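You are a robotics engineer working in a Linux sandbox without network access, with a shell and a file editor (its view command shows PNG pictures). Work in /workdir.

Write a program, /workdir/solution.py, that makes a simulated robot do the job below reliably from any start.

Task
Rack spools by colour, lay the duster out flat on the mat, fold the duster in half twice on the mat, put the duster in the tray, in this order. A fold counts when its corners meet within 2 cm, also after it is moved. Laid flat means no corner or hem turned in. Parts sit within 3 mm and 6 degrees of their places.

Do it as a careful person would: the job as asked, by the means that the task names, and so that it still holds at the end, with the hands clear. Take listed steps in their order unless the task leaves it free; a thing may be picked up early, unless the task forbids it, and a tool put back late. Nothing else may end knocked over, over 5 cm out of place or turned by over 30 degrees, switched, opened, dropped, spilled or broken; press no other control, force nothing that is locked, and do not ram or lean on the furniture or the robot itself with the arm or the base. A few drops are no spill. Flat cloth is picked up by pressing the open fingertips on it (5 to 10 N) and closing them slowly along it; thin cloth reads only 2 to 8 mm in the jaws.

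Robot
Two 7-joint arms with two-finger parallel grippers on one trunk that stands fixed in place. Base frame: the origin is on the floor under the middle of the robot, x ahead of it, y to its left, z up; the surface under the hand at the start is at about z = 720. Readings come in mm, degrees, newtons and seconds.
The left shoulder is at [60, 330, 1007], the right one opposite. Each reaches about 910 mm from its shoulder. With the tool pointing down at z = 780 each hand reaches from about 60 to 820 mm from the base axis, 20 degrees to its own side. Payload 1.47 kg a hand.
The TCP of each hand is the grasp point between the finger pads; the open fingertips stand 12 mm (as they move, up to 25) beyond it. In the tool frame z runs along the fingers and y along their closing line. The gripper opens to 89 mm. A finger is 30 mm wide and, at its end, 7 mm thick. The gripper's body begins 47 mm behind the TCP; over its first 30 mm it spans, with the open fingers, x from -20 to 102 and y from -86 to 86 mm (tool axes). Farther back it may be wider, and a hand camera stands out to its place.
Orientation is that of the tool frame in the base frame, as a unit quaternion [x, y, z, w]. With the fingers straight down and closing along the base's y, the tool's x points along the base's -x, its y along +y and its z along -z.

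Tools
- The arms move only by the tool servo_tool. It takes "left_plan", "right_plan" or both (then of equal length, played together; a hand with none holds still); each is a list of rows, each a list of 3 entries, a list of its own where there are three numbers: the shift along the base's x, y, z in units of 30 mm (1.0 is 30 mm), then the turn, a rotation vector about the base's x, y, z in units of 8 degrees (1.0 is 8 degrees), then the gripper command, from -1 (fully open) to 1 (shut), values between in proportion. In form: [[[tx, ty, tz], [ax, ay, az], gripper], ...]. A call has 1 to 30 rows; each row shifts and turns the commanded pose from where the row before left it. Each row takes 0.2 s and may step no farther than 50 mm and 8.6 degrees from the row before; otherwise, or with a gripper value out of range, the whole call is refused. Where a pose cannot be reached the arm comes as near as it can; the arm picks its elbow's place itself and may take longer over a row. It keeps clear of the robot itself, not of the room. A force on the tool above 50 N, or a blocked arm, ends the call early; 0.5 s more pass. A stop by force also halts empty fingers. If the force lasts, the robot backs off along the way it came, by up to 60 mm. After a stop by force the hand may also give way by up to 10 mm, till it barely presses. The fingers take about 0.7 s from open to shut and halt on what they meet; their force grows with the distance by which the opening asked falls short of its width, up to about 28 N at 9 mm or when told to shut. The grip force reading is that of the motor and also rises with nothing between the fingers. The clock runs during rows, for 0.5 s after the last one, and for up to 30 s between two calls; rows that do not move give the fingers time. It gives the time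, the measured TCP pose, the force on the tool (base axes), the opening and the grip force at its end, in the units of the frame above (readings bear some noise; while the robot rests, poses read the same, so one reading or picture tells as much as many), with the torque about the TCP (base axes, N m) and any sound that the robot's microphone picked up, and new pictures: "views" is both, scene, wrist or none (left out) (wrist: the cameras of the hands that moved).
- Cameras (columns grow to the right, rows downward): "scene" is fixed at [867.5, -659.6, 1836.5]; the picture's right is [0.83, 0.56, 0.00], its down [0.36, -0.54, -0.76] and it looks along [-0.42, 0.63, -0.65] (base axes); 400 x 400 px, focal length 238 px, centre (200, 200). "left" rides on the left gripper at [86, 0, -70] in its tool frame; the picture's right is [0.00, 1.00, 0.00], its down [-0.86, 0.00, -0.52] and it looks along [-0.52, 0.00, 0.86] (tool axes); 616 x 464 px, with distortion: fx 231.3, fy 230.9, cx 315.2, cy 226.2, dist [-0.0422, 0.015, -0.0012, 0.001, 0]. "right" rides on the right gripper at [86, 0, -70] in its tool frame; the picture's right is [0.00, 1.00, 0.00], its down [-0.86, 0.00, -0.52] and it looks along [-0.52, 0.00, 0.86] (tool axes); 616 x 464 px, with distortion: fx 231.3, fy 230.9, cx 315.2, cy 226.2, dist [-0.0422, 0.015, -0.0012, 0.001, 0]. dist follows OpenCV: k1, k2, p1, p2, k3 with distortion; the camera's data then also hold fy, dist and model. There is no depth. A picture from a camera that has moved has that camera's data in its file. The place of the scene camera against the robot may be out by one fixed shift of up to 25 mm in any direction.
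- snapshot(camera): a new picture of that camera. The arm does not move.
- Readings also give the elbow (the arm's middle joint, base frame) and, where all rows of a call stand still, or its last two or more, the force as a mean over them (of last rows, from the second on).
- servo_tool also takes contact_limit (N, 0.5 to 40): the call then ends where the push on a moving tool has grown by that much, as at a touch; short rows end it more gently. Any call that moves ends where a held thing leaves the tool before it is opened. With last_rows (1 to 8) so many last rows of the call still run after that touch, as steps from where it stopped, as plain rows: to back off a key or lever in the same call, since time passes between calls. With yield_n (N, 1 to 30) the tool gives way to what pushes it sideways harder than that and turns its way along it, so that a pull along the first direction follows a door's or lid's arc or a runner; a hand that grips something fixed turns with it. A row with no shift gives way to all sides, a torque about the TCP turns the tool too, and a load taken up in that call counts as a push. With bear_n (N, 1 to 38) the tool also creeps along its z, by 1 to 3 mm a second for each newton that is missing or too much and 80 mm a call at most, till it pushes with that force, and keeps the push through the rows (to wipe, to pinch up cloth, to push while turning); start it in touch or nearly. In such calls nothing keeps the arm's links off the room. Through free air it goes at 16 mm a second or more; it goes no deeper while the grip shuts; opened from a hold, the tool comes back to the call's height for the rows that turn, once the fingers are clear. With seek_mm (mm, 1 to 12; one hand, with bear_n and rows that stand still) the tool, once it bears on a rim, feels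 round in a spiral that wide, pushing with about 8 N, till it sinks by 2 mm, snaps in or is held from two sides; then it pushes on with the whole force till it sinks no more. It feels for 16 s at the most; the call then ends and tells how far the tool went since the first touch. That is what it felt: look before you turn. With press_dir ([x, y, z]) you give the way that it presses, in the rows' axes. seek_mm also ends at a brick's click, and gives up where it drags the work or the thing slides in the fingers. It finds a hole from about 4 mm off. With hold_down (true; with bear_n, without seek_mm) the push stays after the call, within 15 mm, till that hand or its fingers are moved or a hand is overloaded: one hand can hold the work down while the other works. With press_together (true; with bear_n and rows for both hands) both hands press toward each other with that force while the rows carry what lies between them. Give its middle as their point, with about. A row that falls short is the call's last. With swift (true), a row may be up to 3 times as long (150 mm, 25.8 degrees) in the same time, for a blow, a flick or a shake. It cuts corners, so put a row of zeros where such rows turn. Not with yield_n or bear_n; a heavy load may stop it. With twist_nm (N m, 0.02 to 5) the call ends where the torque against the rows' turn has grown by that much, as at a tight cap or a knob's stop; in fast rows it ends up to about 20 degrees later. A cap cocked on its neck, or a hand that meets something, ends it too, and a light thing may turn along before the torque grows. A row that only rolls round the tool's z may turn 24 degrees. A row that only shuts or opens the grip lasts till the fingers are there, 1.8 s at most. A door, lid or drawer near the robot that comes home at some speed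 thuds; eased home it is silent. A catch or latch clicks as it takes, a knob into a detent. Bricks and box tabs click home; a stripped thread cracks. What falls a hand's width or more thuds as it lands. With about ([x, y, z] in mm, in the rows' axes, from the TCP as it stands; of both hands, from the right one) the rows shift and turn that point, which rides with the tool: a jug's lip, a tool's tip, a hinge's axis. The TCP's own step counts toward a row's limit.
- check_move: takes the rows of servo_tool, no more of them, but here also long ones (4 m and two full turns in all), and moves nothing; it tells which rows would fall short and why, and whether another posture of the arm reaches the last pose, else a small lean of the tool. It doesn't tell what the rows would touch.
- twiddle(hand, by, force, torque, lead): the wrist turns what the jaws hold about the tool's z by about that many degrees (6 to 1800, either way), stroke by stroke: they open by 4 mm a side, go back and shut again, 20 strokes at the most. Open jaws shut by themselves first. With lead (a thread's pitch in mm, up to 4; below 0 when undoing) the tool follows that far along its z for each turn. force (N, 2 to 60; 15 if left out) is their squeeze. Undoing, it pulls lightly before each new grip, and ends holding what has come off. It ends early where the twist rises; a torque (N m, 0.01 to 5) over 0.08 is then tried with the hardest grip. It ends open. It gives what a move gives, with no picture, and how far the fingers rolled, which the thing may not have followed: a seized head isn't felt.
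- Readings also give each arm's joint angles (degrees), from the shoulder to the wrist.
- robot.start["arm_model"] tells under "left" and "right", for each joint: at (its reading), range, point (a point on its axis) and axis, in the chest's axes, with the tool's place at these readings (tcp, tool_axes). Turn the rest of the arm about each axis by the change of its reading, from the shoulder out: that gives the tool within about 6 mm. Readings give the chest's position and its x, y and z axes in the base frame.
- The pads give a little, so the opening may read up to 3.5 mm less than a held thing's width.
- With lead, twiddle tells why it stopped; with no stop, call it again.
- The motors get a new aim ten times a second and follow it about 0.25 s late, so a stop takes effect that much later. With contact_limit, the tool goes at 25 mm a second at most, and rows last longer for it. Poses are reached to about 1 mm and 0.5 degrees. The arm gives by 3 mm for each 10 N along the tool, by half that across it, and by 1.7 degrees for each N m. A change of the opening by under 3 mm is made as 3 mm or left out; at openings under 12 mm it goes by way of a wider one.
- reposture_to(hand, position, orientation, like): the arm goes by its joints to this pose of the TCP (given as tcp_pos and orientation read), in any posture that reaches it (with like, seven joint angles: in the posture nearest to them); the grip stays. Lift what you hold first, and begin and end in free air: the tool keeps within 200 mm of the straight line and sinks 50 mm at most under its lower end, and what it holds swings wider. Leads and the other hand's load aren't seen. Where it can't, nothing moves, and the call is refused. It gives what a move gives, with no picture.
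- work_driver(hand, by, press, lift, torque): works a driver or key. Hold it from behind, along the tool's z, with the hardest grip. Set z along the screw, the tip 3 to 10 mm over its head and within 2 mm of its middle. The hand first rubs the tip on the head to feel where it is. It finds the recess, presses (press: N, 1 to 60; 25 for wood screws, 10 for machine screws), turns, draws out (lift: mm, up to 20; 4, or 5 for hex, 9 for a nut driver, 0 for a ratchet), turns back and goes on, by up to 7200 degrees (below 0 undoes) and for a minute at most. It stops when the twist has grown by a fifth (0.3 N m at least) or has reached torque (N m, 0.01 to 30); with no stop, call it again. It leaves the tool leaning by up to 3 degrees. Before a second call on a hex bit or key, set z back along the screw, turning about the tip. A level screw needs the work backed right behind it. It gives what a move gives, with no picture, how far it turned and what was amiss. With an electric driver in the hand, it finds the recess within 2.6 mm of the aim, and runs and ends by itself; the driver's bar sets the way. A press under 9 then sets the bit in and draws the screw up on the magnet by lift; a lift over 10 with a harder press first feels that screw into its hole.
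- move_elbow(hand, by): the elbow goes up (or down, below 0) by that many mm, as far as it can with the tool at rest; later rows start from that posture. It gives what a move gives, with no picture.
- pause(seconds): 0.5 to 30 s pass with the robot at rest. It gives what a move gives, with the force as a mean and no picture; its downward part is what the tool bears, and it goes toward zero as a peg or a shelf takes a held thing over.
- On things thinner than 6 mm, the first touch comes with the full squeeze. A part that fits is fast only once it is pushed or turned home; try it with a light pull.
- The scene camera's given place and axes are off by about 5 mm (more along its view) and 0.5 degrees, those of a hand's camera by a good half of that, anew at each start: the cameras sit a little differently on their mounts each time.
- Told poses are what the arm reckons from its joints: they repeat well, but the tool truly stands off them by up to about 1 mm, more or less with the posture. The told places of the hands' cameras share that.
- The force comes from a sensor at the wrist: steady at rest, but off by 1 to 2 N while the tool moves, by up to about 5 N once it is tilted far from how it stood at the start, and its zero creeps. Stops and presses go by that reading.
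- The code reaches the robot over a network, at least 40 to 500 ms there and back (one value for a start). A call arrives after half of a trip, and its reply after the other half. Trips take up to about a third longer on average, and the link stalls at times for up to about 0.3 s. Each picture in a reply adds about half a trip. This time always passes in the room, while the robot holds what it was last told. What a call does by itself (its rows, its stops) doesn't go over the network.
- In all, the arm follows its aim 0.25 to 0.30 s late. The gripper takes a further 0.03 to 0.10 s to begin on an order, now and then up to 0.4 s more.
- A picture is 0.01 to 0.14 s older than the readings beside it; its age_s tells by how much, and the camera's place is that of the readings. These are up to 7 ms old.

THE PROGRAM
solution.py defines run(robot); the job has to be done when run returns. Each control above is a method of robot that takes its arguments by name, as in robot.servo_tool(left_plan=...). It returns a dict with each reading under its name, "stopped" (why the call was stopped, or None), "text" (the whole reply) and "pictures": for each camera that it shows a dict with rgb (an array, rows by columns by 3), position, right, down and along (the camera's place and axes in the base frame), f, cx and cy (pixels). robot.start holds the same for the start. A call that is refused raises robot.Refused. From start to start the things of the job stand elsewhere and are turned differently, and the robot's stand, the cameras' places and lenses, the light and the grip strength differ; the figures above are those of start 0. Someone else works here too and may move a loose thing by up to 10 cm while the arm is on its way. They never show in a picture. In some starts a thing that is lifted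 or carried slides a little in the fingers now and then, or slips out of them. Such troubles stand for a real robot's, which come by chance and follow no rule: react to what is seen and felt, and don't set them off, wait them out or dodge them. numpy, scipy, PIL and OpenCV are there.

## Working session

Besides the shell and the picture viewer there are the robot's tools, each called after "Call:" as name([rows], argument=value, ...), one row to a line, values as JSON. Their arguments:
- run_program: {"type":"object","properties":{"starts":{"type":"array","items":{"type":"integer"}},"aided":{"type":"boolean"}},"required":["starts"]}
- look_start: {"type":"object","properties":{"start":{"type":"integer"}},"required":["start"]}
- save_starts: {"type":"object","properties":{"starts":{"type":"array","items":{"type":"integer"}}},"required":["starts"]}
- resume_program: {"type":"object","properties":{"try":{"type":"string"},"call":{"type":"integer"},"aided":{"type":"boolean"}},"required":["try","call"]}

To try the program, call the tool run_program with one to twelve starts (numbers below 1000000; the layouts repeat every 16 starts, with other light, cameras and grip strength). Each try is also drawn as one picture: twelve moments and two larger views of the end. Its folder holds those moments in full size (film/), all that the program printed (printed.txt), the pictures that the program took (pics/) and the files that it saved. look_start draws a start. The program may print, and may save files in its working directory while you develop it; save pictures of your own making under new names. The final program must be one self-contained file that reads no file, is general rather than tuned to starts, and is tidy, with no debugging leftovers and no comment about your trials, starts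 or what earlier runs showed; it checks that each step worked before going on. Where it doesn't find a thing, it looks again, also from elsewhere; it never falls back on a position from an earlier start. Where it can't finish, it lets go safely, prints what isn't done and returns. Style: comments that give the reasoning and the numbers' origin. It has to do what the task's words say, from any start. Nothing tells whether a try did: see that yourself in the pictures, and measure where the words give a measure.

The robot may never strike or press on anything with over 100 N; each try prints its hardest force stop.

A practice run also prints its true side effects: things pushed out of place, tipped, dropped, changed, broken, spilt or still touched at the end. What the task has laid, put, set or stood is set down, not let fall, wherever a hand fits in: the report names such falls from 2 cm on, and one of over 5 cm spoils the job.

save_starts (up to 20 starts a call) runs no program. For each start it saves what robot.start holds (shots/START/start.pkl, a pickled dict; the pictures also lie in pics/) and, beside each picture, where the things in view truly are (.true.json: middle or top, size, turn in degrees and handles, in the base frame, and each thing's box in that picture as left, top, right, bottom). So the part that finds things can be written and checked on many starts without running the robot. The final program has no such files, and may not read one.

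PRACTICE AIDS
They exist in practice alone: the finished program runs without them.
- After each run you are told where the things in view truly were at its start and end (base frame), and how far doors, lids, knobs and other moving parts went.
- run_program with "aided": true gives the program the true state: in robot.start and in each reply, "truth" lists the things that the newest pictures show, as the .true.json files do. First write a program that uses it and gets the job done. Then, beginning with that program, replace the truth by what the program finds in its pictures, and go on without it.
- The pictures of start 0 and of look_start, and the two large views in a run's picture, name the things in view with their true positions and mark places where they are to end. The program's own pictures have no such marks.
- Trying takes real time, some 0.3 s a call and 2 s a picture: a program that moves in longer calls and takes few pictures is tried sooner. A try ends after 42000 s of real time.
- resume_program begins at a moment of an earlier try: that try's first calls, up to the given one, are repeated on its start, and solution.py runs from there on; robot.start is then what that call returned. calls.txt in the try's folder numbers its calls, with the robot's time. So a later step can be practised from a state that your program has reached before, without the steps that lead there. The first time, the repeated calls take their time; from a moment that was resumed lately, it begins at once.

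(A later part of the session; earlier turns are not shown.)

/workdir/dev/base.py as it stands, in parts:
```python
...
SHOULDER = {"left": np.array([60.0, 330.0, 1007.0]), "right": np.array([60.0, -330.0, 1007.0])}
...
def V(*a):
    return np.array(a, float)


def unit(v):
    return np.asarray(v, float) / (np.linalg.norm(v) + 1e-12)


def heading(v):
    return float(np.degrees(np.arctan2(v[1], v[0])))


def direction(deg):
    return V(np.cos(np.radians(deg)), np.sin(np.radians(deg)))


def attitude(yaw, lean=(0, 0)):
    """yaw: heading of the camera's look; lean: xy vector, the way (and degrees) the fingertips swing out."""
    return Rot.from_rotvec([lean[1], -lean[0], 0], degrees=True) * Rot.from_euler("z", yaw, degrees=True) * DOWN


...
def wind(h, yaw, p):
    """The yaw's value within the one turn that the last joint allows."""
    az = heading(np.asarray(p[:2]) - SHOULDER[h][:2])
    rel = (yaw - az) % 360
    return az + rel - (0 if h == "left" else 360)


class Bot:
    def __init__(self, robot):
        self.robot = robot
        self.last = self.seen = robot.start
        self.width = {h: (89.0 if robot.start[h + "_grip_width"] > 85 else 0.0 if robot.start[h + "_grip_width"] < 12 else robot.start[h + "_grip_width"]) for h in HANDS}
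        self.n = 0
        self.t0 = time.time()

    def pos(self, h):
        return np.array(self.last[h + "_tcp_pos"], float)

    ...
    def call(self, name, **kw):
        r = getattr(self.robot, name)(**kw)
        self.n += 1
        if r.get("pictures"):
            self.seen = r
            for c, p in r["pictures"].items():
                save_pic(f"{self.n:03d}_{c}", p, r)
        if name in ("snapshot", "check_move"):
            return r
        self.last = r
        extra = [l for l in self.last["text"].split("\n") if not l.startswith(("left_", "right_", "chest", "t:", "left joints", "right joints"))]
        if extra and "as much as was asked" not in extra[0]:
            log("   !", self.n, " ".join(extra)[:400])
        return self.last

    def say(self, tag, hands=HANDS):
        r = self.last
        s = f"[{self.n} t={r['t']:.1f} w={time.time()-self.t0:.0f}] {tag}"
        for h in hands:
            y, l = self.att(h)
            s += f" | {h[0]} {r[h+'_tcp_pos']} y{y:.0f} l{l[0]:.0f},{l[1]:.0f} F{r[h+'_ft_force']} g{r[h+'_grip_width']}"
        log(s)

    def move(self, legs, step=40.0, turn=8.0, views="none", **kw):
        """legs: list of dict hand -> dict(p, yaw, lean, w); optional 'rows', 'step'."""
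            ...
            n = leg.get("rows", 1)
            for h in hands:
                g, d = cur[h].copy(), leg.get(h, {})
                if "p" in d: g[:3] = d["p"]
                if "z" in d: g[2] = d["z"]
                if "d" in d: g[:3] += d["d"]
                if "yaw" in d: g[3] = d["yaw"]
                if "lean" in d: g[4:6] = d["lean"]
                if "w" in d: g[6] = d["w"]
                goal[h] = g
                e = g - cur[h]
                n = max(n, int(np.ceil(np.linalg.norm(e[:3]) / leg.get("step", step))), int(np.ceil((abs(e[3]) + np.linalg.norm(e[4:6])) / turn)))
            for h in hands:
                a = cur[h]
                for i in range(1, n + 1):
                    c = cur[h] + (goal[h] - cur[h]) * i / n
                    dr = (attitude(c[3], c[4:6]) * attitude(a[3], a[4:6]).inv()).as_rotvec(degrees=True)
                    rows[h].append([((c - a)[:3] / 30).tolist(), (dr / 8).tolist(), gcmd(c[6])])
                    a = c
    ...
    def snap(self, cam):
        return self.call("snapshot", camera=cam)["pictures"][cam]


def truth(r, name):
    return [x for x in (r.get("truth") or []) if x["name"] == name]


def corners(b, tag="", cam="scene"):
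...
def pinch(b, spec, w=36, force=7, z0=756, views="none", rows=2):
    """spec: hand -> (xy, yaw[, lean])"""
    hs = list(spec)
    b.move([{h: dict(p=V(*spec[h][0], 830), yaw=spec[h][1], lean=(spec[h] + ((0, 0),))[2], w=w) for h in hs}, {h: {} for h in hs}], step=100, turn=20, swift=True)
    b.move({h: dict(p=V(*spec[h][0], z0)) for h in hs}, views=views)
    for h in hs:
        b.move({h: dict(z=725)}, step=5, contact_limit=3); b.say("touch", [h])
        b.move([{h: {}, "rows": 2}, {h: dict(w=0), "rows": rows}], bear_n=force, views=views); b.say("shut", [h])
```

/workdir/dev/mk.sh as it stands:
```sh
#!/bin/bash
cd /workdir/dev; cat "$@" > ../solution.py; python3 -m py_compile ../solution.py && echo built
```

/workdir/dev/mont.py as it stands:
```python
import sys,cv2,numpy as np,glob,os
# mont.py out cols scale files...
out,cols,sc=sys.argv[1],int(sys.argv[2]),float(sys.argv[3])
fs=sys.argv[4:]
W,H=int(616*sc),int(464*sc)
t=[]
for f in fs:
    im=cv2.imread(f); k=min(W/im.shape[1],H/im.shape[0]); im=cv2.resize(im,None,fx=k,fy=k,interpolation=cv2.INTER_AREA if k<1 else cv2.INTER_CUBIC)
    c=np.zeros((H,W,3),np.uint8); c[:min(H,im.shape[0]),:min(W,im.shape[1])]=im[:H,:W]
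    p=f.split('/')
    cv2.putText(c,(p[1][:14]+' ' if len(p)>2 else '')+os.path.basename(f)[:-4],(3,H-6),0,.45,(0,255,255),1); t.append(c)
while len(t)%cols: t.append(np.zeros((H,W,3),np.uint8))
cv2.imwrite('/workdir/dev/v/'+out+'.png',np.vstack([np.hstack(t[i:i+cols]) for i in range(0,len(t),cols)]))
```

View /workdir/dev/v/a.png

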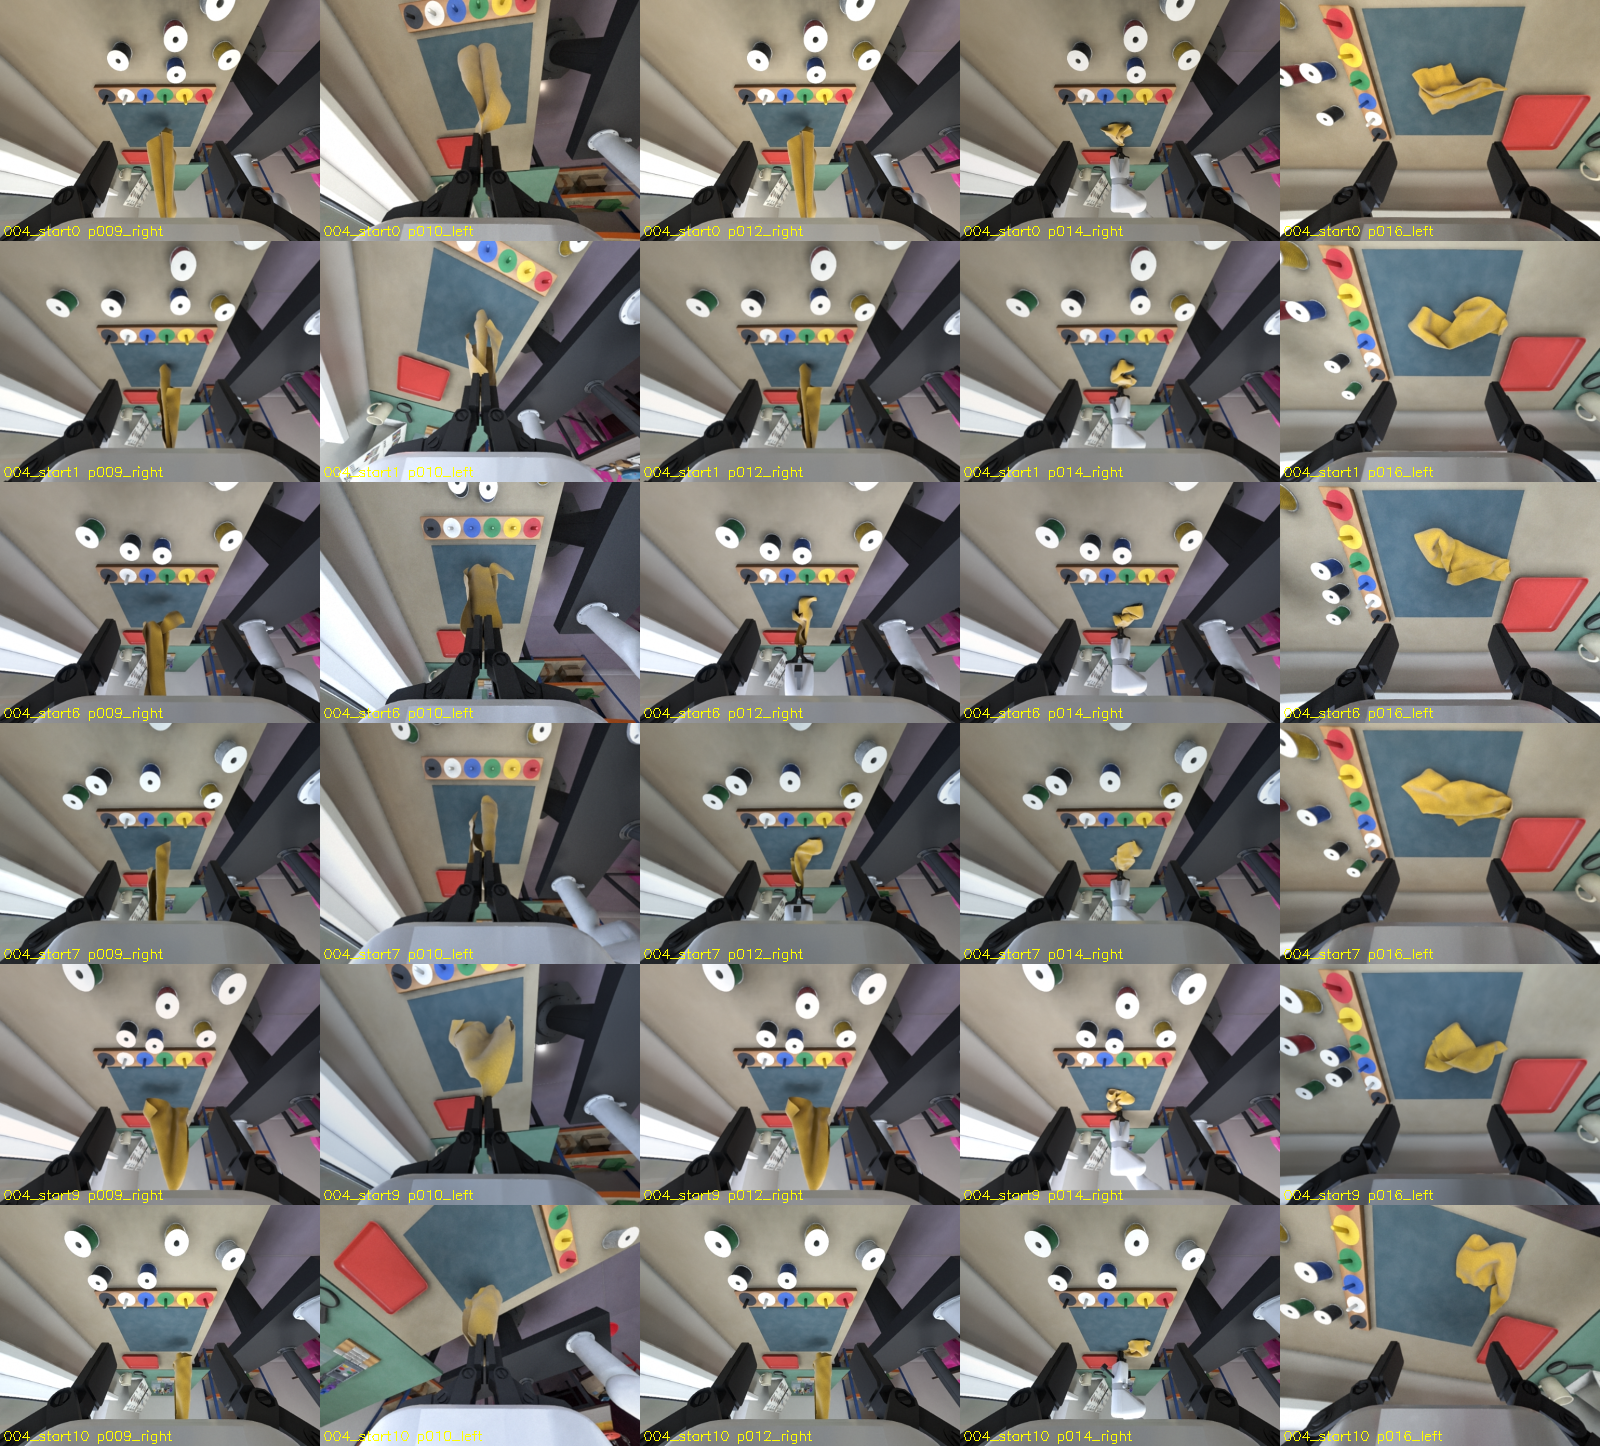

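```bash
cd /workdir; cat > dev/vis.py <<'EOF'


class View:
    """One picture with its camera: maps between pixels and the base frame."""

    def __init__(self, pic):
        self.rgb = np.asarray(pic["rgb"])
        self.eye = np.array(pic["position"], float)
        self.axes = np.array([pic["right"], pic["down"], pic["along"]], float)
        self.K = np.array([[pic["f"], 0, pic["cx"]], [0, pic.get("fy", pic["f"]), pic["cy"]], [0, 0, 1.0]])
        self.K[:2, 2] -= 0.5
        self.dist = np.array(pic.get("dist", np.zeros(5)), float)

    def pixels(self, pts):
        q = (np.asarray(pts, float) - self.eye) @ self.axes.T
        depth = np.maximum(q[..., 2], 1e-6)
        x, y = q[..., 0] / depth, q[..., 1] / depth
        far = x * x + y * y > 4.0
        x, y = np.where(far, 3.0, x), np.where(far, 3.0, y)
        r2 = x * x + y * y
        k1, k2, p1, p2, k3 = self.dist
        k = 1 + r2 * (k1 + r2 * (k2 + r2 * k3))
        u = x * k + 2 * p1 * x * y + p2 * (r2 + 2 * x * x)
        v = y * k + p1 * (r2 + 2 * y * y) + 2 * p2 * x * y
        return np.stack([self.K[0, 0] * u + self.K[0, 2], self.K[1, 1] * v + self.K[1, 2]], -1)

    def rays(self, px):
        n = cv2.undistortPointsIter(np.asarray(px, float).reshape(-1, 1, 2), self.K, self.dist, None, None, (3, 20, 1e-9)).reshape(-1, 2)
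        return np.c_[n, np.ones(len(n))] @ self.axes

    def on_plane(self, px, z):
        d = self.rays(px)
        return self.eye + d * ((z - self.eye[2]) / d[:, 2])[:, None]

    def plan(self, centre, half, z, scale=1.0, image=None):
        return Plan(self, centre, half, z, scale, image)


class Plan:
    """A picture redrawn as seen straight from above on the level z: columns along y, rows along x."""

    def __init__(self, view, centre, half, z, scale=1.0, image=None):
        half = np.broadcast_to(half, 2)
        self.view, self.z, self.scale = view, z, scale
        self.origin = np.asarray(centre[:2], float) - half
        x, y = np.meshgrid(*[self.origin[i] + scale * np.arange(int(2 * half[i] / scale) + 1) for i in (0, 1)], indexing="ij")
        self.xy = np.stack([x, y], -1)
        self.px = view.pixels(np.stack([x, y, np.full_like(x, z)], -1)).astype(np.float32)
        self.rgb = self.warp(view.rgb if image is None else image)
        self.seen = self.warp(np.full(view.rgb.shape[:2], 255, np.uint8)) == 255

    def warp(self, image):
        return cv2.remap(image, self.px, None, cv2.INTER_LINEAR)

    def mm(self, col_row):
        return self.origin + self.scale * np.asarray(col_row, float)[..., ::-1]

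    def cell(self, xy):
        return ((np.asarray(xy, float)[..., :2] - self.origin) / self.scale)[..., ::-1]


def yellowness(rgb):
    c = rgb.astype(np.float32) + 4
    return (c[..., 0] + c[..., 1] - 2 * c[..., 2]) / c.sum(-1)
EOF
cat > dev/off.py <<'EOF'
import json,pickle,glob,os,sys
for f in ['base.py','vis.py']: exec(open('/workdir/dev/'+f).read())
def load(path):
    path=path[:-4] if path.endswith('.png') else path
    d=json.load(open(path+'.json')); d['rgb']=cv2.imread(path+'.png')[:,:,::-1].copy()
    v=View(d); v.truth=d.get('truth'); v.d=d; return v
def tr(v,name): return [t for t in (v.truth or []) if t['name']==name]
def show(tiles,cols,name='a'):
    H=max(t.shape[0] for t in tiles); W=max(t.shape[1] for t in tiles); T=[]
    for t in tiles:
        if t.ndim==2: t=np.dstack([t]*3)
        c=np.zeros((H,W,3),np.uint8); c[:t.shape[0],:t.shape[1]]=t; T.append(c)
    while len(T)%cols: T.append(np.zeros((H,W,3),np.uint8))
    cv2.imwrite(f'/workdir/dev/v/{name}.png',np.vstack([np.hstack(T[i:i+cols]) for i in range(0,len(T),cols)])[:,:,::-1])
def mark(im,pl,p,col=(255,0,0),txt=None,r=3):
    c=tuple(int(round(x)) for x in pl.cell(p)); cv2.circle(im,c,r,col,1)
    if txt is not None: cv2.putText(im,str(txt),(c[0]+4,c[1]-3),0,.45,col,1)
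EOF
cat > dev/t1.py <<'EOF'
exec(open('/workdir/dev/off.py').read())
T=[]
for s in [0,1,6,7,9,10]:
    v=load(sorted(glob.glob(f'/workdir/runs/004_start{s}/p*_left.png'))[-1]); d=tr(v,'duster')[0]
    pl=v.plan(d['centre'],170,724,0.7); im=pl.rgb.copy()
    m=(cv2.GaussianBlur(yellowness(pl.rgb),(0,0),1)>0.3).astype(np.uint8)
    cv2.drawContours(im,cv2.findContours(m,0,1)[0],-1,(0,255,0),1)
    for i,c in enumerate(d['own_corners']): mark(im,pl,v.on_plane(v.pixels(c),724)[0],txt=f'{i}:{c[2]-723:.0f}')
    T.append(im)
show(T,3)
EOF
python3 dev/t1.py
```

```text
(no output)
```

View /workdir/dev/v/a.png

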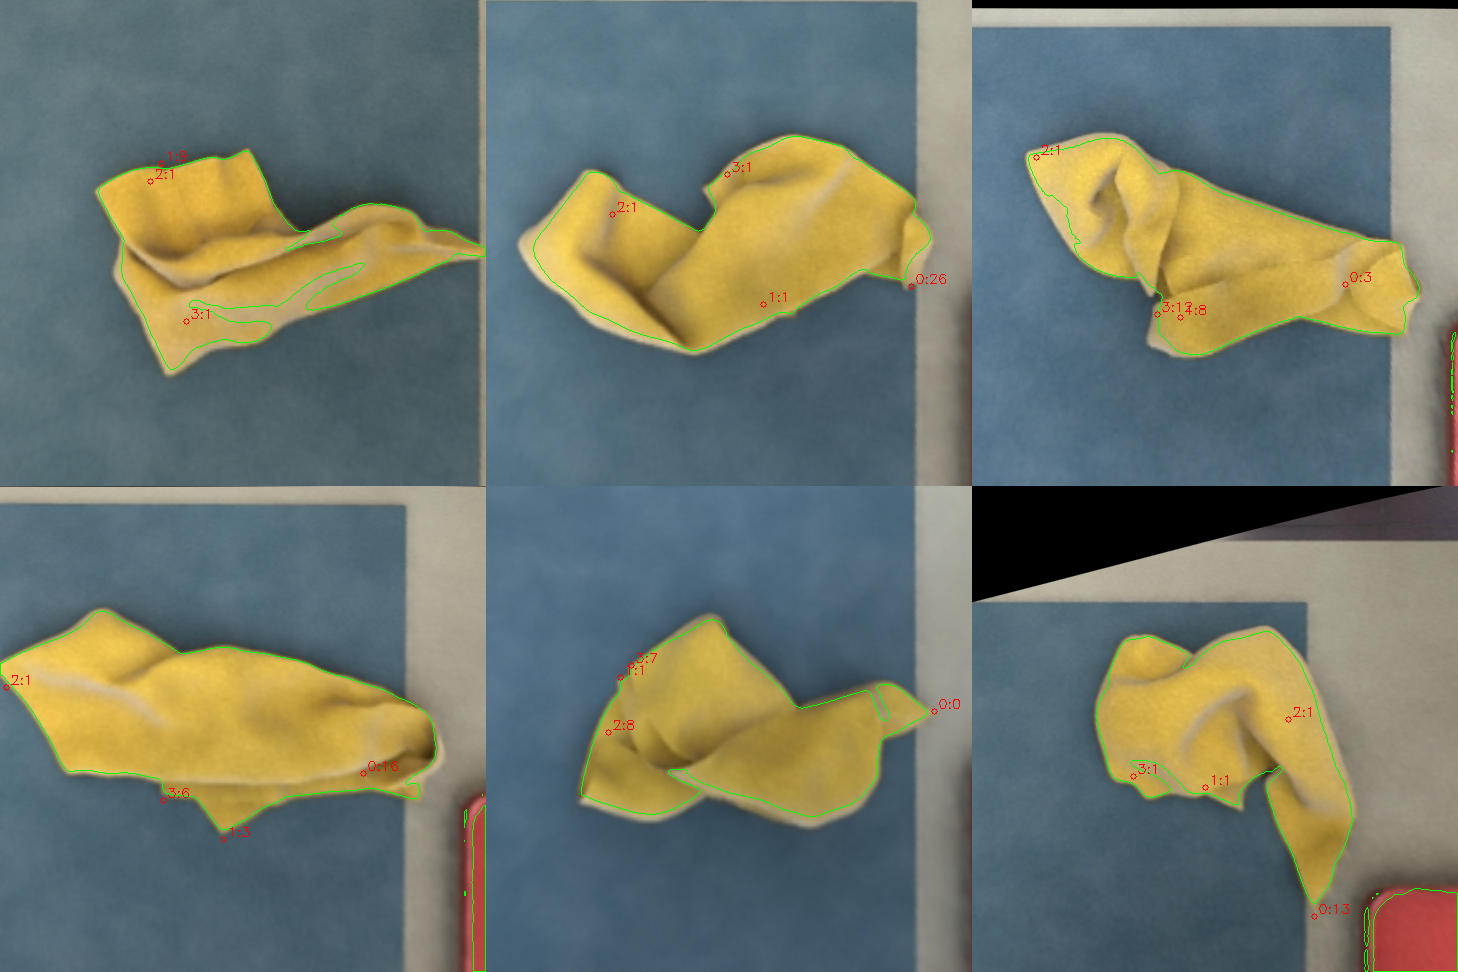

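```bash
cd /workdir; python3 - <<'EOF'
s=open('dev/base.py').read()
s=s.replace('''class Bot:''','''def wrist_distance(h, p, lean):
    z = attitude(0, lean).apply([0, 0, 1])
    w = np.asarray(p, float) - 247 * z - SHOULDER[h]
    side = w - (w @ z) * z
    return float(np.linalg.norm(w - 76 * unit(side)))


def lean_for(h, p, limit=622, along=None):
    out = unit(np.asarray(p[:2], float) - SHOULDER[h][:2])
    if along is not None:
        out = along * np.sign(along @ out)
    for a in range(0, 91, 2):
        if wrist_distance(h, p, out * a) <= limit:
            break
    return out * a


class Bot:''')
s=s.replace('''                if "w" in d: g[6] = d["w"]
''','''                if "w" in d: g[6] = d["w"]
                if d.get("auto"): g[4:6] = lean_for(h, g[:3])
''')
s=s.replace('if extra and "as much','if extra and extra[0] != "taken" and "as much')
s=s.replace('''    b.move([{h: dict(p=V(*spec[h][0], 830), yaw=spec[h][1], lean=(spec[h] + ((0, 0),))[2], w=w) for h in hs}, {h: {} for h in hs}], step=100, turn=20, swift=True)''','''    b.move([{h: dict(p=V(*spec[h][0], 850), yaw=wind(h, spec[h][1], spec[h][0]), lean=(spec[h] + ((0, 0),))[2], w=w) for h in hs}, {h: {} for h in hs}], step=100, turn=20, swift=True)''')
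open('dev/base.py','w').write(s)
EOF
cat > dev/e4.py <<'EOF'
def run(robot):
    b = Bot(robot)
    d = truth(robot.start, "duster")[0]
    mat = np.array(truth(robot.start, "mat")[0]["top"])
    c = np.array(d["own_corners"][0])
    mode = int(abs(robot.start["left_tcp_pos"][0]) * 10) % 2
    L, R = "left", "right"
    yaw = 55
    p = c[:2] - direction(yaw) * 20
    b.move({L: dict(p=V(*p, 900), yaw=yaw + 180 * mode, w=44), R: dict(p=V(mat[0]-100, mat[1]-400, 1000), yaw=-270, lean=(0, 0))}, step=100, turn=20, swift=True); b.say(f"over mode {mode}")
    pinch(b, {L: (p, yaw + 180 * mode)})
    u = direction(90)
    C = mat[:2] + V(-60, -140)
    b.move([{L: dict(z=800), "step": 15}, {L: dict(p=V(p[0]-30, p[1]-80, 1120), auto=1)}, {L: dict(p=V(*C, 1120), yaw=90, auto=1)}], step=30); b.say("lift")
    b.call("pause", seconds=1.5)
    corners(b, "hang", R)
    legs = [{L: dict(p=V(*(C + u * 375 * np.sin(a)), 752 + 345 * np.cos(a) * (1 - 0.25 * np.sin(2 * a))), auto=1)} for a in np.radians(np.arange(0, 91, 10))]
    b.move(legs, step=20); b.say("down", [L])
    b.move({R: dict(p=V(mat[0]-60, mat[1]-60, 980), yaw=-270, auto=1)}, step=100, turn=20, swift=True)
    cs = corners(b, "down", R)
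    ctr = np.array(truth(b.seen, "duster")[0]["centre"])
    q = cs[2][:2] + unit(ctr[:2] - cs[2][:2]) * 26
    pinch(b, {R: (q, heading(cs[2][:2] - ctr[:2]))}, views="wrist")
    x0 = mat[0] + 40
    b.move([{R: dict(z=800), L: dict(z=800), "step": 15}, {L: dict(p=V(x0, mat[1] + 170, 970), auto=1), R: dict(p=V(x0, mat[1] - 110, 970), yaw=-90, auto=1)}], step=30); b.say("both")
    for k in range(3):
        b.move([{L: dict(d=V(0, 8, 0)), R: dict(d=V(0, -8, 0))}, {L: {}, R: {}, "rows": 3}]); b.say(f"stretch {np.linalg.norm(b.pos(L)-b.pos(R)):.0f}")
    corners(b, "taut", "scene"); b.snap(R)
    yl, yr = b.pos(L)[1], b.pos(R)[1]
    legs = []
    for a in np.radians(np.arange(0, 91, 15)):
        x, z = x0 - 200 * np.sin(a), 755 + 170 * np.cos(a) * (1 - 0.25 * np.sin(2 * a))
        legs.append({L: dict(p=V(x, yl, z), auto=1), R: dict(p=V(x, yr, z), auto=1)})
    b.move(legs, step=20); b.say("laid")
    b.move([{L: dict(w=40), R: dict(w=40)}, {L: dict(z=950), R: dict(z=950)}], step=30)
    b.move([{L: dict(p=V(mat[0]-60, mat[1], 1000), yaw=0, w=89, auto=1), R: dict(p=V(mat[0]-100, mat[1]-400, 1000), yaw=-270, w=89)}], step=100, turn=20, swift=True)
    corners(b, "end", L)
EOF
dev/mk.sh base.py vis.py e4.py
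```

```text
built
```

Call:
run_program(starts=[0,7,9,10], aided=true)

```text
start 0: the program ran to its end; ended at 67 s after 27 calls; force stops 0; side effects: none; picture: runs/005_start0/film.png
truly, at the start (base frame, mm): spool middle [555.0, -374.0, 746.0], turned -101.0 degrees; spool middle [434.0, -334.0, 746.0], turned -98.0 degrees; spool middle [573.0, -455.0, 746.0], turned 7.0 degrees; spool middle [548.0, -297.0, 746.0], turned 128.0 degrees; spool middle [487.0, -427.0, 746.0], turned 179.0 degrees; spool middle [679.0, -333.0, 746.0], turned 95.0 degrees; duster middle [516.0, 349.0, 737.0], its own corners [[547.0, 467.0, 721.0], [516.0, 372.0, 720.0], [438.0, 277.0, 721.0], [550.0, 338.0, 721.0]], 26% lying open; mat top [600.0, 25.0, 723.0], turned -90.0 degrees; duster tray top [730.0, 350.0, 724.0], turned -90.0 degrees; spool rack middle [605.0, -205.0, 749.0], turned -90.0 degrees
truly, at the end (base frame, mm): spool middle [555.0, -374.0, 746.0], turned -101.0 degrees; spool middle [434.0, -334.0, 746.0], turned -98.0 degrees; spool middle [573.0, -455.0, 746.0], turned 7.0 degrees; spool middle [548.0, -297.0, 746.0], turned 128.0 degrees; spool middle [487.0, -427.0, 746.0], turned 179.0 degrees; spool middle [679.0, -333.0, 746.0], turned 95.0 degrees; duster middle [491.0, 47.0, 727.0], its own corners [[426.0, 240.0, 727.0], [614.0, 31.0, 724.0], [444.0, -137.0, 737.0], [613.0, 51.0, 724.0]], 48% lying open; mat top [600.0, 25.0, 723.0], turned -90.0 degrees; duster tray top [730.0, 350.0, 724.0], turned -90.0 degrees; spool rack middle [605.0, -205.0, 749.0], turned -90.0 degrees

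start 7: the program ran to its end; ended at 55 s after 27 calls; force stops 0; side effects: none; picture: runs/005_start7/film.png
truly, at the start (base frame, mm): spool middle [483.0, -452.0, 746.0], turned 108.0 degrees; spool middle [353.0, -293.0, 746.0], turned 57.0 degrees; spool middle [713.0, -294.0, 746.0], turned 6.0 degrees; spool middle [509.0, -341.0, 746.0], turned 80.0 degrees; spool middle [339.0, -384.0, 746.0], turned -34.0 degrees; spool middle [633.0, -335.0, 746.0], turned -97.0 degrees; duster middle [392.0, 336.0, 736.0], its own corners [[381.0, 451.0, 721.0], [368.0, 342.0, 721.0], [392.0, 291.0, 771.0], [406.0, 389.0, 721.0]], 31% lying open; mat top [500.0, 25.0, 723.0], turned -90.0 degrees; duster tray top [630.0, 350.0, 724.0], turned -90.0 degrees; spool rack middle [505.0, -205.0, 749.0], turned -90.0 degrees; tray middle [630.0, 350.0, 731.0], turned -90.0 degrees
truly, at the end (base frame, mm): spool middle [483.0, -452.0, 746.0], turned 108.0 degrees; spool middle [353.0, -293.0, 746.0], turned 57.0 degrees; spool middle [713.0, -294.0, 746.0], turned 6.0 degrees; spool middle [509.0, -341.0, 746.0], turned 80.0 degrees; spool middle [339.0, -384.0, 746.0], turned -34.0 degrees; spool middle [633.0, -335.0, 746.0], turned -97.0 degrees; duster middle [355.0, 92.0, 725.0], its own corners [[322.0, 287.0, 744.0], [458.0, 77.0, 724.0], [290.0, -108.0, 729.0], [487.0, 94.0, 730.0]], 53% lying open; mat top [500.0, 25.0, 723.0], turned -90.0 degrees; duster tray top [630.0, 350.0, 724.0], turned -90.0 degrees; spool rack middle [505.0, -205.0, 749.0], turned -90.0 degrees

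start 9: the program ran to its end; ended at 63 s after 27 calls; force stops 0; side effects: none; picture: runs/005_start9/film.png
truly, at the start (base frame, mm): spool middle [570.0, -417.0, 746.0], turned -19.0 degrees; spool middle [474.0, -346.0, 746.0], turned -55.0 degrees; spool middle [717.0, -467.0, 746.0], turned -45.0 degrees; spool middle [600.0, -326.0, 746.0], turned -2.0 degrees; spool middle [454.0, -445.0, 746.0], turned 10.0 degrees; spool middle [667.0, -346.0, 746.0], turned 19.0 degrees; duster middle [468.0, 258.0, 735.0], its own corners [[476.0, 380.0, 721.0], [443.0, 270.0, 721.0], [436.0, 210.0, 731.0], [517.0, 299.0, 721.0]], 33% lying open; mat top [600.0, -25.0, 723.0], turned -90.0 degrees; duster tray top [730.0, 300.0, 724.0], turned -90.0 degrees; blue shorts middle [604.0, -798.0, 740.0], its own corners (two of the hem, then the upper outer ends) [[666.0, -874.0, 751.0], [566.0, -805.0, 721.0], [669.0, -786.0, 722.0], [642.0, -893.0, 730.0]], the middle of its top edge [714.0, -854.0, 723.0], 25% lying open; tray middle [730.0, 300.0, 731.0], turned -90.0 degrees
truly, at the end (base frame, mm): spool middle [570.0, -417.0, 746.0], turned -19.0 degrees; spool middle [474.0, -346.0, 746.0], turned -55.0 degrees; spool middle [717.0, -467.0, 746.0], turned -45.0 degrees; spool middle [600.0, -326.0, 746.0], turned -2.0 degrees; spool middle [454.0, -445.0, 746.0], turned 10.0 degrees; spool middle [667.0, -346.0, 746.0], turned 19.0 degrees; duster middle [554.0, -139.0, 737.0], its own corners [[561.0, -63.0, 724.0], [439.0, -163.0, 724.0], [559.0, -161.0, 725.0], [622.0, -70.0, 724.0]], 39% lying open; mat top [600.0, -25.0, 723.0], turned -90.0 degrees; duster tray top [730.0, 300.0, 724.0], turned -90.0 degrees; spool rack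 middle [605.0, -255.0, 749.0], turned -90.0 degrees

start 10: the program ran to its end; ended at 59 s after 27 calls; force stops 0; side effects: none; picture: runs/005_start10/film.png
truly, at the start (base frame, mm): spool middle [609.0, -655.0, 746.0], turned 136.0 degrees; spool middle [555.0, -522.0, 746.0], turned 24.0 degrees; spool middle [749.0, -522.0, 746.0], turned -54.0 degrees; spool middle [621.0, -441.0, 746.0], turned -47.0 degrees; spool middle [431.0, -492.0, 746.0], turned 68.0 degrees; spool middle [746.0, -436.0, 746.0], turned -6.0 degrees; duster middle [477.0, 170.0, 737.0], its own corners [[490.0, 282.0, 721.0], [451.0, 180.0, 721.0], [462.0, 145.0, 766.0], [538.0, 214.0, 721.0]], 27% lying open; mat top [600.0, -125.0, 723.0], turned -90.0 degrees; duster tray top [730.0, 200.0, 724.0], turned -90.0 degrees; spool rack middle [605.0, -355.0, 749.0], turned -90.0 degrees; tray middle [730.0, 200.0, 731.0], turned -90.0 degrees
truly, at the end (base frame, mm): spool middle [609.0, -655.0, 746.0], turned 136.0 degrees; spool middle [555.0, -522.0, 746.0], turned 24.0 degrees; spool middle [749.0, -522.0, 746.0], turned -54.0 degrees; spool middle [621.0, -441.0, 746.0], turned -47.0 degrees; spool middle [431.0, -492.0, 746.0], turned 68.0 degrees; spool middle [746.0, -436.0, 746.0], turned -6.0 degrees; duster middle [586.0, 49.0, 732.0], its own corners [[414.0, 65.0, 726.0], [616.0, 6.0, 731.0], [674.0, -109.0, 733.0], [574.0, 77.0, 721.0]], 26% lying open; mat top [600.0, -125.0, 723.0], turned -90.0 degrees; duster tray top [730.0, 200.0, 724.0], turned -90.0 degrees; spool rack middle [605.0, -355.0, 749.0], turned -90.0 degrees
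```

```bash
cd /workdir; for s in 0 7 9 10; do cut -c1-170 runs/005_start$s/log.txt | grep -E "C |!|shut|stretch"; done; python3 dev/mont.py a 5 0.52 $(for s in 0 7 9 10; do ls runs/005_start$s/p*.png | sed -n '1p;2p;3p;6p;7p' ; done)
```

```text
[5 t=14.2 w=29] shut | l [537.2, 450.5, 745.7] y55 l0,-0 F[-0.4, 0.6, 7.1] g2.4
   C hang [[542, -98, 1097], [569, -114, 874], [484, -171, 757], [552, -161, 878]] top 1111.0 open 0.13
   C down [[540, 281, 734], [549, 66, 723], [472, -118, 725], [562, 65, 754]] top 758.0 open 0.47
[17 t=47.8 w=138] shut | r [478.9, -91.6, 749.3] y-104 l0,0 F[-0.5, 1.3, 6.8] g2.4
[19 t=53.4 w=157] stretch 297 | l [639.1, 202.4, 968.8] y90 l-0,-0 F[-0.2, -0.1, -0.2] g2.4 | r [639.1, -94.5, 965.4] y-90 l0,0 F[0.4, 0.4, -0.1] g2.1
[20 t=54.9 w=163] stretch 313 | l [639.3, 210.7, 968.8] y90 l-0,-0 F[-0.1, -0.2, -0.2] g2.4 | r [638.9, -102.7, 965.0] y-90 l0,0 F[0.4, 0.3, 0.0] g2.1
[21 t=56.4 w=169] stretch 329 | l [639.3, 218.5, 968.6] y90 l-0,-0 F[-0.2, -0.1, -0.1] g2.4 | r [639.1, -110.9, 965.1] y-90 l0,0 F[0.1, 0.4, -0.2] g2.1
   C taut [[639, 239, 951], [632, 35, 758], [639, -135, 952], [632, 56, 763]] top 956.0 open 0.18
   C end [[426, 240, 727], [614, 31, 724], [444, -137, 737], [613, 51, 724]] top 760.0 open 0.48
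[5 t=9.7 w=15] shut | l [371.4, 434.4, 745.9] y235 l0,-0 F[-1.6, 0.0, 12.7] g2.0
   C hang [[439, -123, 1109], [460, -99, 877], [386, -78, 748], [466, -62, 866]] top 1109.0 open 0.11
   C down [[441, 251, 747], [451, 158, 724], [376, -22, 724], [455, 140, 729]] top 750.0 open 0.33
[17 t=37.5 w=119] shut | r [385.2, 3.8, 749.8] y-102 l0,-0 F[2.8, -1.9, 7.9] g2.0
[19 t=42.2 w=139] stretch 296 | l [540.2, 202.5, 969.2] y90 l0,-0 F[0.0, -0.8, 0.3] g2.0 | r [536.2, -93.9, 965.2] y-90 l-0,0 F[0.0, 0.5, -0.1] g2.0
[20 t=43.6 w=144] stretch 312 | l [540.7, 210.4, 968.9] y90 l0,-0 F[0.2, -1.1, 0.3] g2.0 | r [535.8, -101.4, 965.8] y-90 l-0,0 F[-0.1, 0.7, -0.6] g2.0
[21 t=45.0 w=150] stretch 328 | l [540.0, 218.4, 969.1] y90 l0,-0 F[0.4, -2.5, 0.0] g2.0 | r [536.1, -109.2, 965.6] y-90 l-0,0 F[-0.1, 2.3, -0.3] g2.0
   C taut [[540, 210, 961], [533, 77, 804], [536, -131, 951], [541, 95, 781]] top 966.0 open 0.11
   C end [[322, 287, 744], [458, 77, 724], [290, -108, 729], [487, 94, 730]] top 744.0 open 0.53
[5 t=13.4 w=28] shut | l [465.6, 363.7, 746.4] y55 l0,-0 F[-1.0, 0.1, 6.8] g1.9
   C hang [[542, -146, 1099], [484, -254, 872], [591, -217, 877], [468, -247, 891]] top 1107.0 open 0.16
   C down [[539, 233, 739], [516, -44, 724], [581, -48, 727], [464, -2, 748]] top 769.0 open 0.3
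[17 t=43.1 w=133] shut | r [572.0, -21.8, 752.4] y-69 l-0,-0 F[-1.5, 0.2, 7.9] g1.9
[19 t=47.9 w=153] stretch 281 | l [638.6, 143.5, 970.8] y89 l0,-1 F[0.4, -10.7, -0.3] g1.9 | r [638.3, -137.5, 966.8] y-90 l0,1 F[0.1, 10.1, 0.0] g1.9
[20 t=49.5 w=159] stretch 292 | l [638.3, 149.3, 971.2] y89 l0,-1 F[0.4, -13.5, -0.6] g1.9 | r [637.5, -142.8, 967.3] y-89 l0,1 F[0.0, 12.7, 0.2] g1.9
   ! 21 stopped in row 4 (left hand): the held thing left the tool; the commanded pose is now the measured one
[21 t=50.6 w=164] stretch 331 | l [640.0, 169.1, 969.4] y90 l0,-0 F[-0.1, -0.3, -0.1] g0.0 | r [640.0, -161.7, 964.9] y-90 l0,-0 F[0.3, 0.0, -0.4] g1.9
   C taut [[570, -81, 724], [613, -167, 897], [689, -263, 797], [623, -70, 725]] top 962.0 open 0.16
   C end [[561, -63, 724], [439, -163, 724], [559, -161, 725], [622, -70, 724]] top 775.0 open 0.39
[5 t=9.6 w=16] shut | l [480.3, 265.4, 745.9] y235 l0,0 F[-0.6, 1.2, 8.9] g2.0
   C hang [[542, -290, 1115], [591, -288, 842], [613, -187, 811], [559, -269, 852]] top 1115.0 open 0.11
   C down [[540, 88, 739], [554, -65, 764], [623, -104, 724], [511, -53, 735]] top 766.0 open 0.28
[17 t=40.6 w=114] shut | r [608.3, -81.8, 750.5] y-56 l-1,2 F[0.8, -3.0, 5.2] g0.4
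   ! 18 stopped in row 12 (right hand): the held thing left the tool; the commanded pose is now the measured one
[19 t=45.4 w=129] stretch 296 | l [640.3, 52.1, 969.8] y90 l0,-0 F[-0.1, -0.1, -0.2] g2.0 | r [639.4, -243.4, 965.0] y-90 l-0,-1 F[0.1, 0.2, 0.2] g0.0
[20 t=46.9 w=132] stretch 312 | l [640.8, 60.3, 969.6] y90 l0,-0 F[0.0, 0.1, 0.1] g2.0 | r [639.4, -251.4, 965.0] y-90 l-0,-1 F[-0.2, 0.1, 0.0] g0.0
[21 t=48.4 w=136] stretch 327 | l [640.1, 68.1, 970.4] y90 l0,-0 F[-0.1, -0.1, 0.1] g2.0 | r [639.4, -259.1, 964.9] y-90 l-0,-1 F[-0.1, 0.4, -0.2] g0.0
   C taut [[640, 46, 957], [617, 2, 737], [676, -111, 730], [574, 74, 724]] top 957.0 open 0.23
   C end [[414, 65, 726], [616, 6, 731], [674, -109, 733], [574, 77, 721]] top 764.0 open 0.26
```

View /workdir/dev/v/a.png

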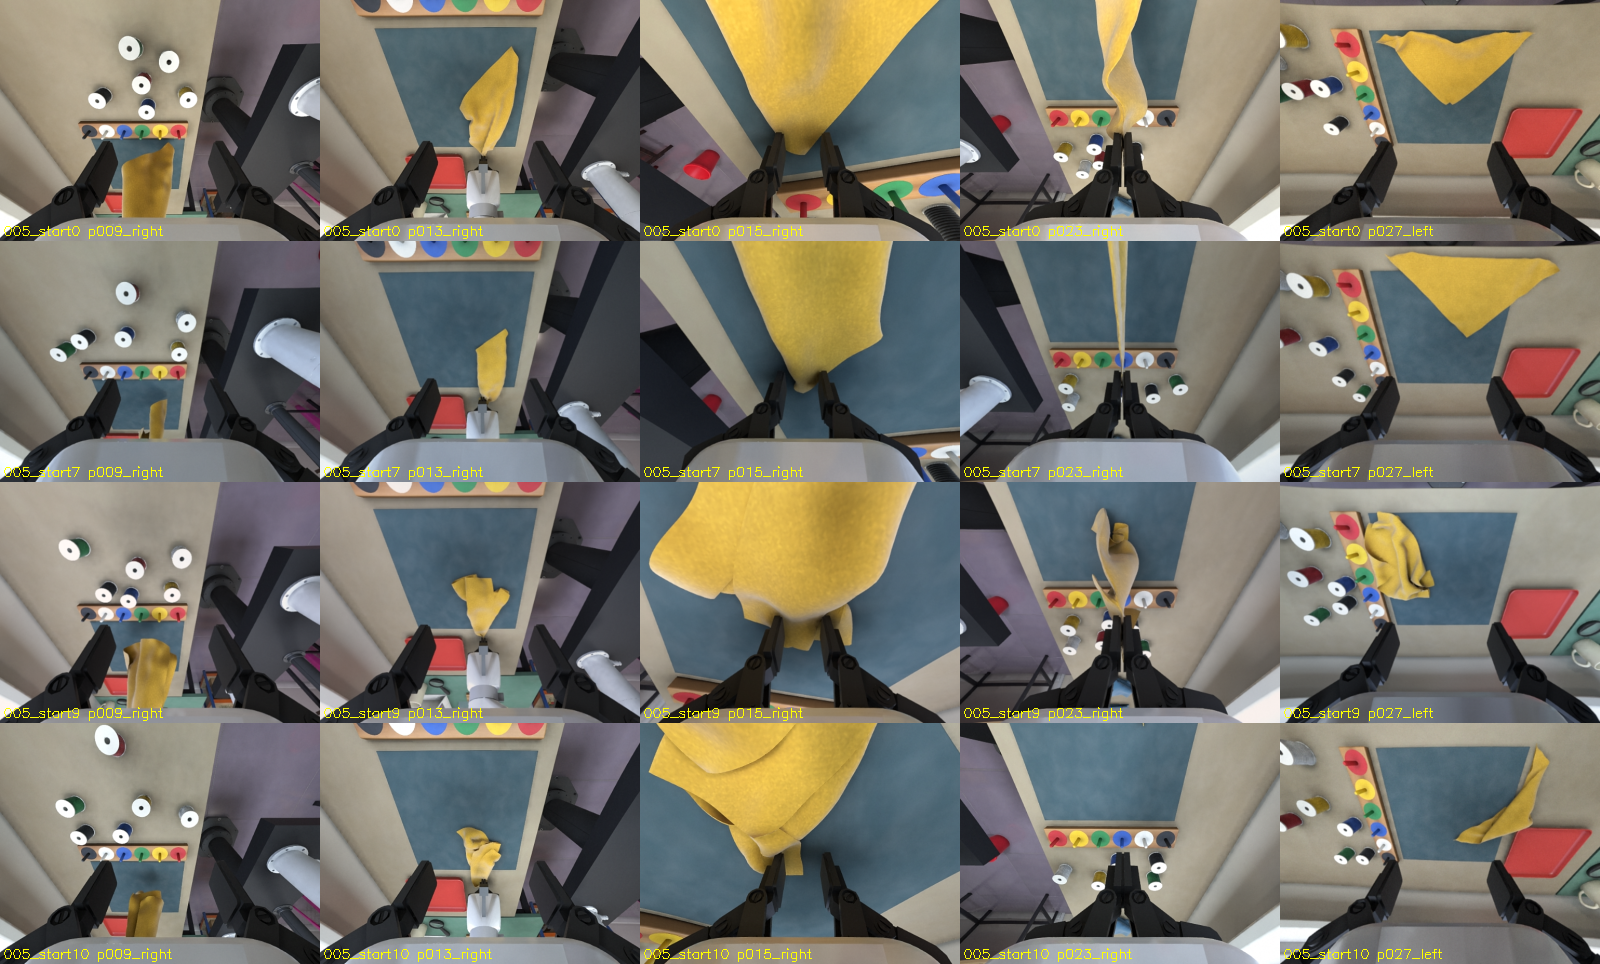

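```bash
cd /workdir; cat > dev/e5.py <<'EOF'
def run(robot):
    b = Bot(robot)
    L, R = "left", "right"
    for force, inset, w, along in [(7, 30, 36, 0), (2.5, 30, 36, 0), (2.5, 50, 50, 90), (7, 50, 50, 90)]:
        b.move({L: dict(p=V(520, 40, 950), w=89, yaw=10)}, step=100, turn=20, swift=True)
        cs = corners(b, f"before f{force}", L)
        ctr = np.array(truth(b.seen, "duster")[0]["centre"])
        tip = (cs[1][:2] + cs[3][:2]) / 2
        q = tip + unit(ctr[:2] - tip) * inset
        pinch(b, {L: (q, heading(tip - ctr[:2]) + along)}, force=force, w=w)
        b.move({L: dict(z=800)}, step=15); b.say("up", [L])
        corners(b, "lifted", L)
        b.move([{L: dict(z=752)}, {L: dict(w=w + 10)}, {L: dict(z=850)}], step=20)
    print(open("log.txt").read())
EOF
sed -i 's/self.last = self.seen = robot.start/self.last = self.seen = robot.start\n        if "left_tcp_pos" not in robot.start:\n            self.last = robot.pause(seconds=0.5)\n            robot.start.update({k: v for k, v in self.last.items() if k not in ("pictures", "truth")})/' dev/base.py
dev/mk.sh base.py vis.py e5.py; tail -3 runs/005_start0/calls.txt
```

```text
built
25 64.0 s servo_tool
26 66.9 s servo_tool
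27 67.1 s snapshot
```

Call:
resume_program(try="005_start0", call=26, aided=true)

```text
start 0: the program ran to its end; ended at 127 s after 36 calls; force stops 0; side effects: none; picture: runs/006_start0/film.png
truly, at the start (base frame, mm): spool middle [555.0, -374.0, 746.0], turned -101.0 degrees; spool middle [434.0, -334.0, 746.0], turned -98.0 degrees; spool middle [573.0, -455.0, 746.0], turned 7.0 degrees; spool middle [548.0, -297.0, 746.0], turned 128.0 degrees; spool middle [487.0, -427.0, 746.0], turned 179.0 degrees; spool middle [679.0, -333.0, 746.0], turned 95.0 degrees; duster middle [516.0, 349.0, 737.0], its own corners [[547.0, 467.0, 721.0], [516.0, 372.0, 720.0], [438.0, 277.0, 721.0], [550.0, 338.0, 721.0]], 26% lying open; mat top [600.0, 25.0, 723.0], turned -90.0 degrees; duster tray top [730.0, 350.0, 724.0], turned -90.0 degrees; spool rack middle [605.0, -205.0, 749.0], turned -90.0 degrees
truly, at the end (base frame, mm): spool middle [555.0, -374.0, 746.0], turned -101.0 degrees; spool middle [434.0, -334.0, 746.0], turned -98.0 degrees; spool middle [573.0, -455.0, 746.0], turned 7.0 degrees; spool middle [548.0, -297.0, 746.0], turned 128.0 degrees; spool middle [487.0, -427.0, 746.0], turned 179.0 degrees; spool middle [679.0, -333.0, 746.0], turned 95.0 degrees; duster middle [521.0, 41.0, 729.0], its own corners [[511.0, 238.0, 721.0], [614.0, 30.0, 724.0], [467.0, -145.0, 725.0], [591.0, 45.0, 725.0]], 51% lying open; mat top [600.0, 25.0, 723.0], turned -90.0 degrees; duster tray top [730.0, 350.0, 724.0], turned -90.0 degrees; spool rack middle [605.0, -205.0, 749.0], turned -90.0 degrees; tray middle [730.0, 350.0, 731.0], turned -90.0 degrees
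   C before f7 [[426, 240, 727], [614, 31, 724], [444, -137, 737], [613, 51, 724]] top 760.0 open 0.48
[5 t=73.2 w=7] touch | l [584.1, 41.9, 749.5] y-3 l0,-0 F[0.3, -0.4, 0.8] g36.0
[6 t=79.9 w=29] shut | l [585.2, 42.5, 749.6] y-3 l1,-0 F[0.4, 1.0, 7.1] g2.1
[7 t=82.2 w=36] up | l [583.0, 42.0, 794.9] y-3 l0,-0 F[-0.1, 0.0, -0.4] g1.8
   C lifted [[454, 241, 721], [614, 30, 724], [443, -140, 736], [613, 33, 766]] top 776.0 open 0.48
   C before f2.5 [[454, 241, 721], [614, 30, 724], [443, -140, 736], [617, 44, 724]] top 754.0 open 0.49
[14 t=91.1 w=51] touch | l [586.0, 38.6, 749.5] y-4 l-0,0 F[0.2, 0.1, 1.2] g36.4
[15 t=93.6 w=59] shut | l [585.7, 38.7, 749.6] y-4 l-0,0 F[-0.3, 0.2, 1.9] g0.7
[16 t=95.2 w=64] up | l [585.8, 38.4, 799.0] y-4 l-0,0 F[-0.1, 0.1, -0.5] g0.7
   C lifted [[463, 240, 721], [614, 30, 724], [445, -141, 731], [606, 20, 742]] top 779.0 open 0.47
   C before f2.5 [[462, 241, 721], [615, 30, 724], [446, -142, 730], [625, 30, 724]] top 753.0 open 0.49
[23 t=104.5 w=78] touch | l [570.6, 36.3, 748.1] y82 l-0,-0 F[-0.2, 0.3, 0.7] g49.7
[24 t=107.4 w=87] shut | l [569.8, 35.8, 749.5] y83 l0,-0 F[0.6, -1.0, 2.1] g2.1
[25 t=108.9 w=93] up | l [569.7, 36.3, 799.6] y83 l0,0 F[0.1, 0.0, -0.3] g2.1
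   C lifted [[492, 241, 721], [614, 30, 724], [461, -143, 727], [590, 32, 748]] top 806.0 open 0.47
   C before f7 [[491, 242, 721], [615, 30, 724], [461, -144, 725], [607, 30, 726]] top 748.0 open 0.51
[32 t=119.5 w=110] touch | l [561.5, 36.5, 747.8] y82 l0,-0 F[0.5, -0.6, 0.9] g50.0
[33 t=122.2 w=119] shut | l [562.1, 36.1, 749.1] y82 l1,-0 F[0.4, -0.4, 6.9] g2.4
[34 t=123.7 w=124] up | l [560.4, 36.7, 794.6] y82 l-0,-0 F[-0.1, 0.1, -0.8] g2.4
   C lifted [[510, 238, 721], [614, 30, 724], [467, -145, 726], [571, 45, 747]] top 804.0 open 0.46
```

```bash
cd /workdir; cat > dev/e6.py <<'EOF'
def run(robot):
    b = Bot(robot)
    L, R = "left", "right"
    for force, inset, w, rows in [(8, 14, 84, 4), (8, 8, 70, 3), (25, 30, 36, 2)]:
        b.move({L: dict(p=V(520, 40, 950), w=89, yaw=10)}, step=100, turn=20, swift=True)
        cs = corners(b, f"before f{force}", L)
        ctr = np.array(truth(b.seen, "duster")[0]["centre"])
        tip = (cs[1][:2] + cs[3][:2]) / 2
        q = tip + V(-inset, 0)
        pinch(b, {L: (q, 0)}, force=force, w=w, rows=rows, views="wrist", z0=752)
        b.move({L: dict(z=800)}, step=15); b.say("up", [L])
        corners(b, "lifted", L)
        b.move([{L: dict(z=752)}, {L: dict(w=w)}, {L: dict(z=850)}], step=20)
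    print(open("log.txt").read())
EOF
dev/mk.sh base.py vis.py e6.py
```

```text
built
```

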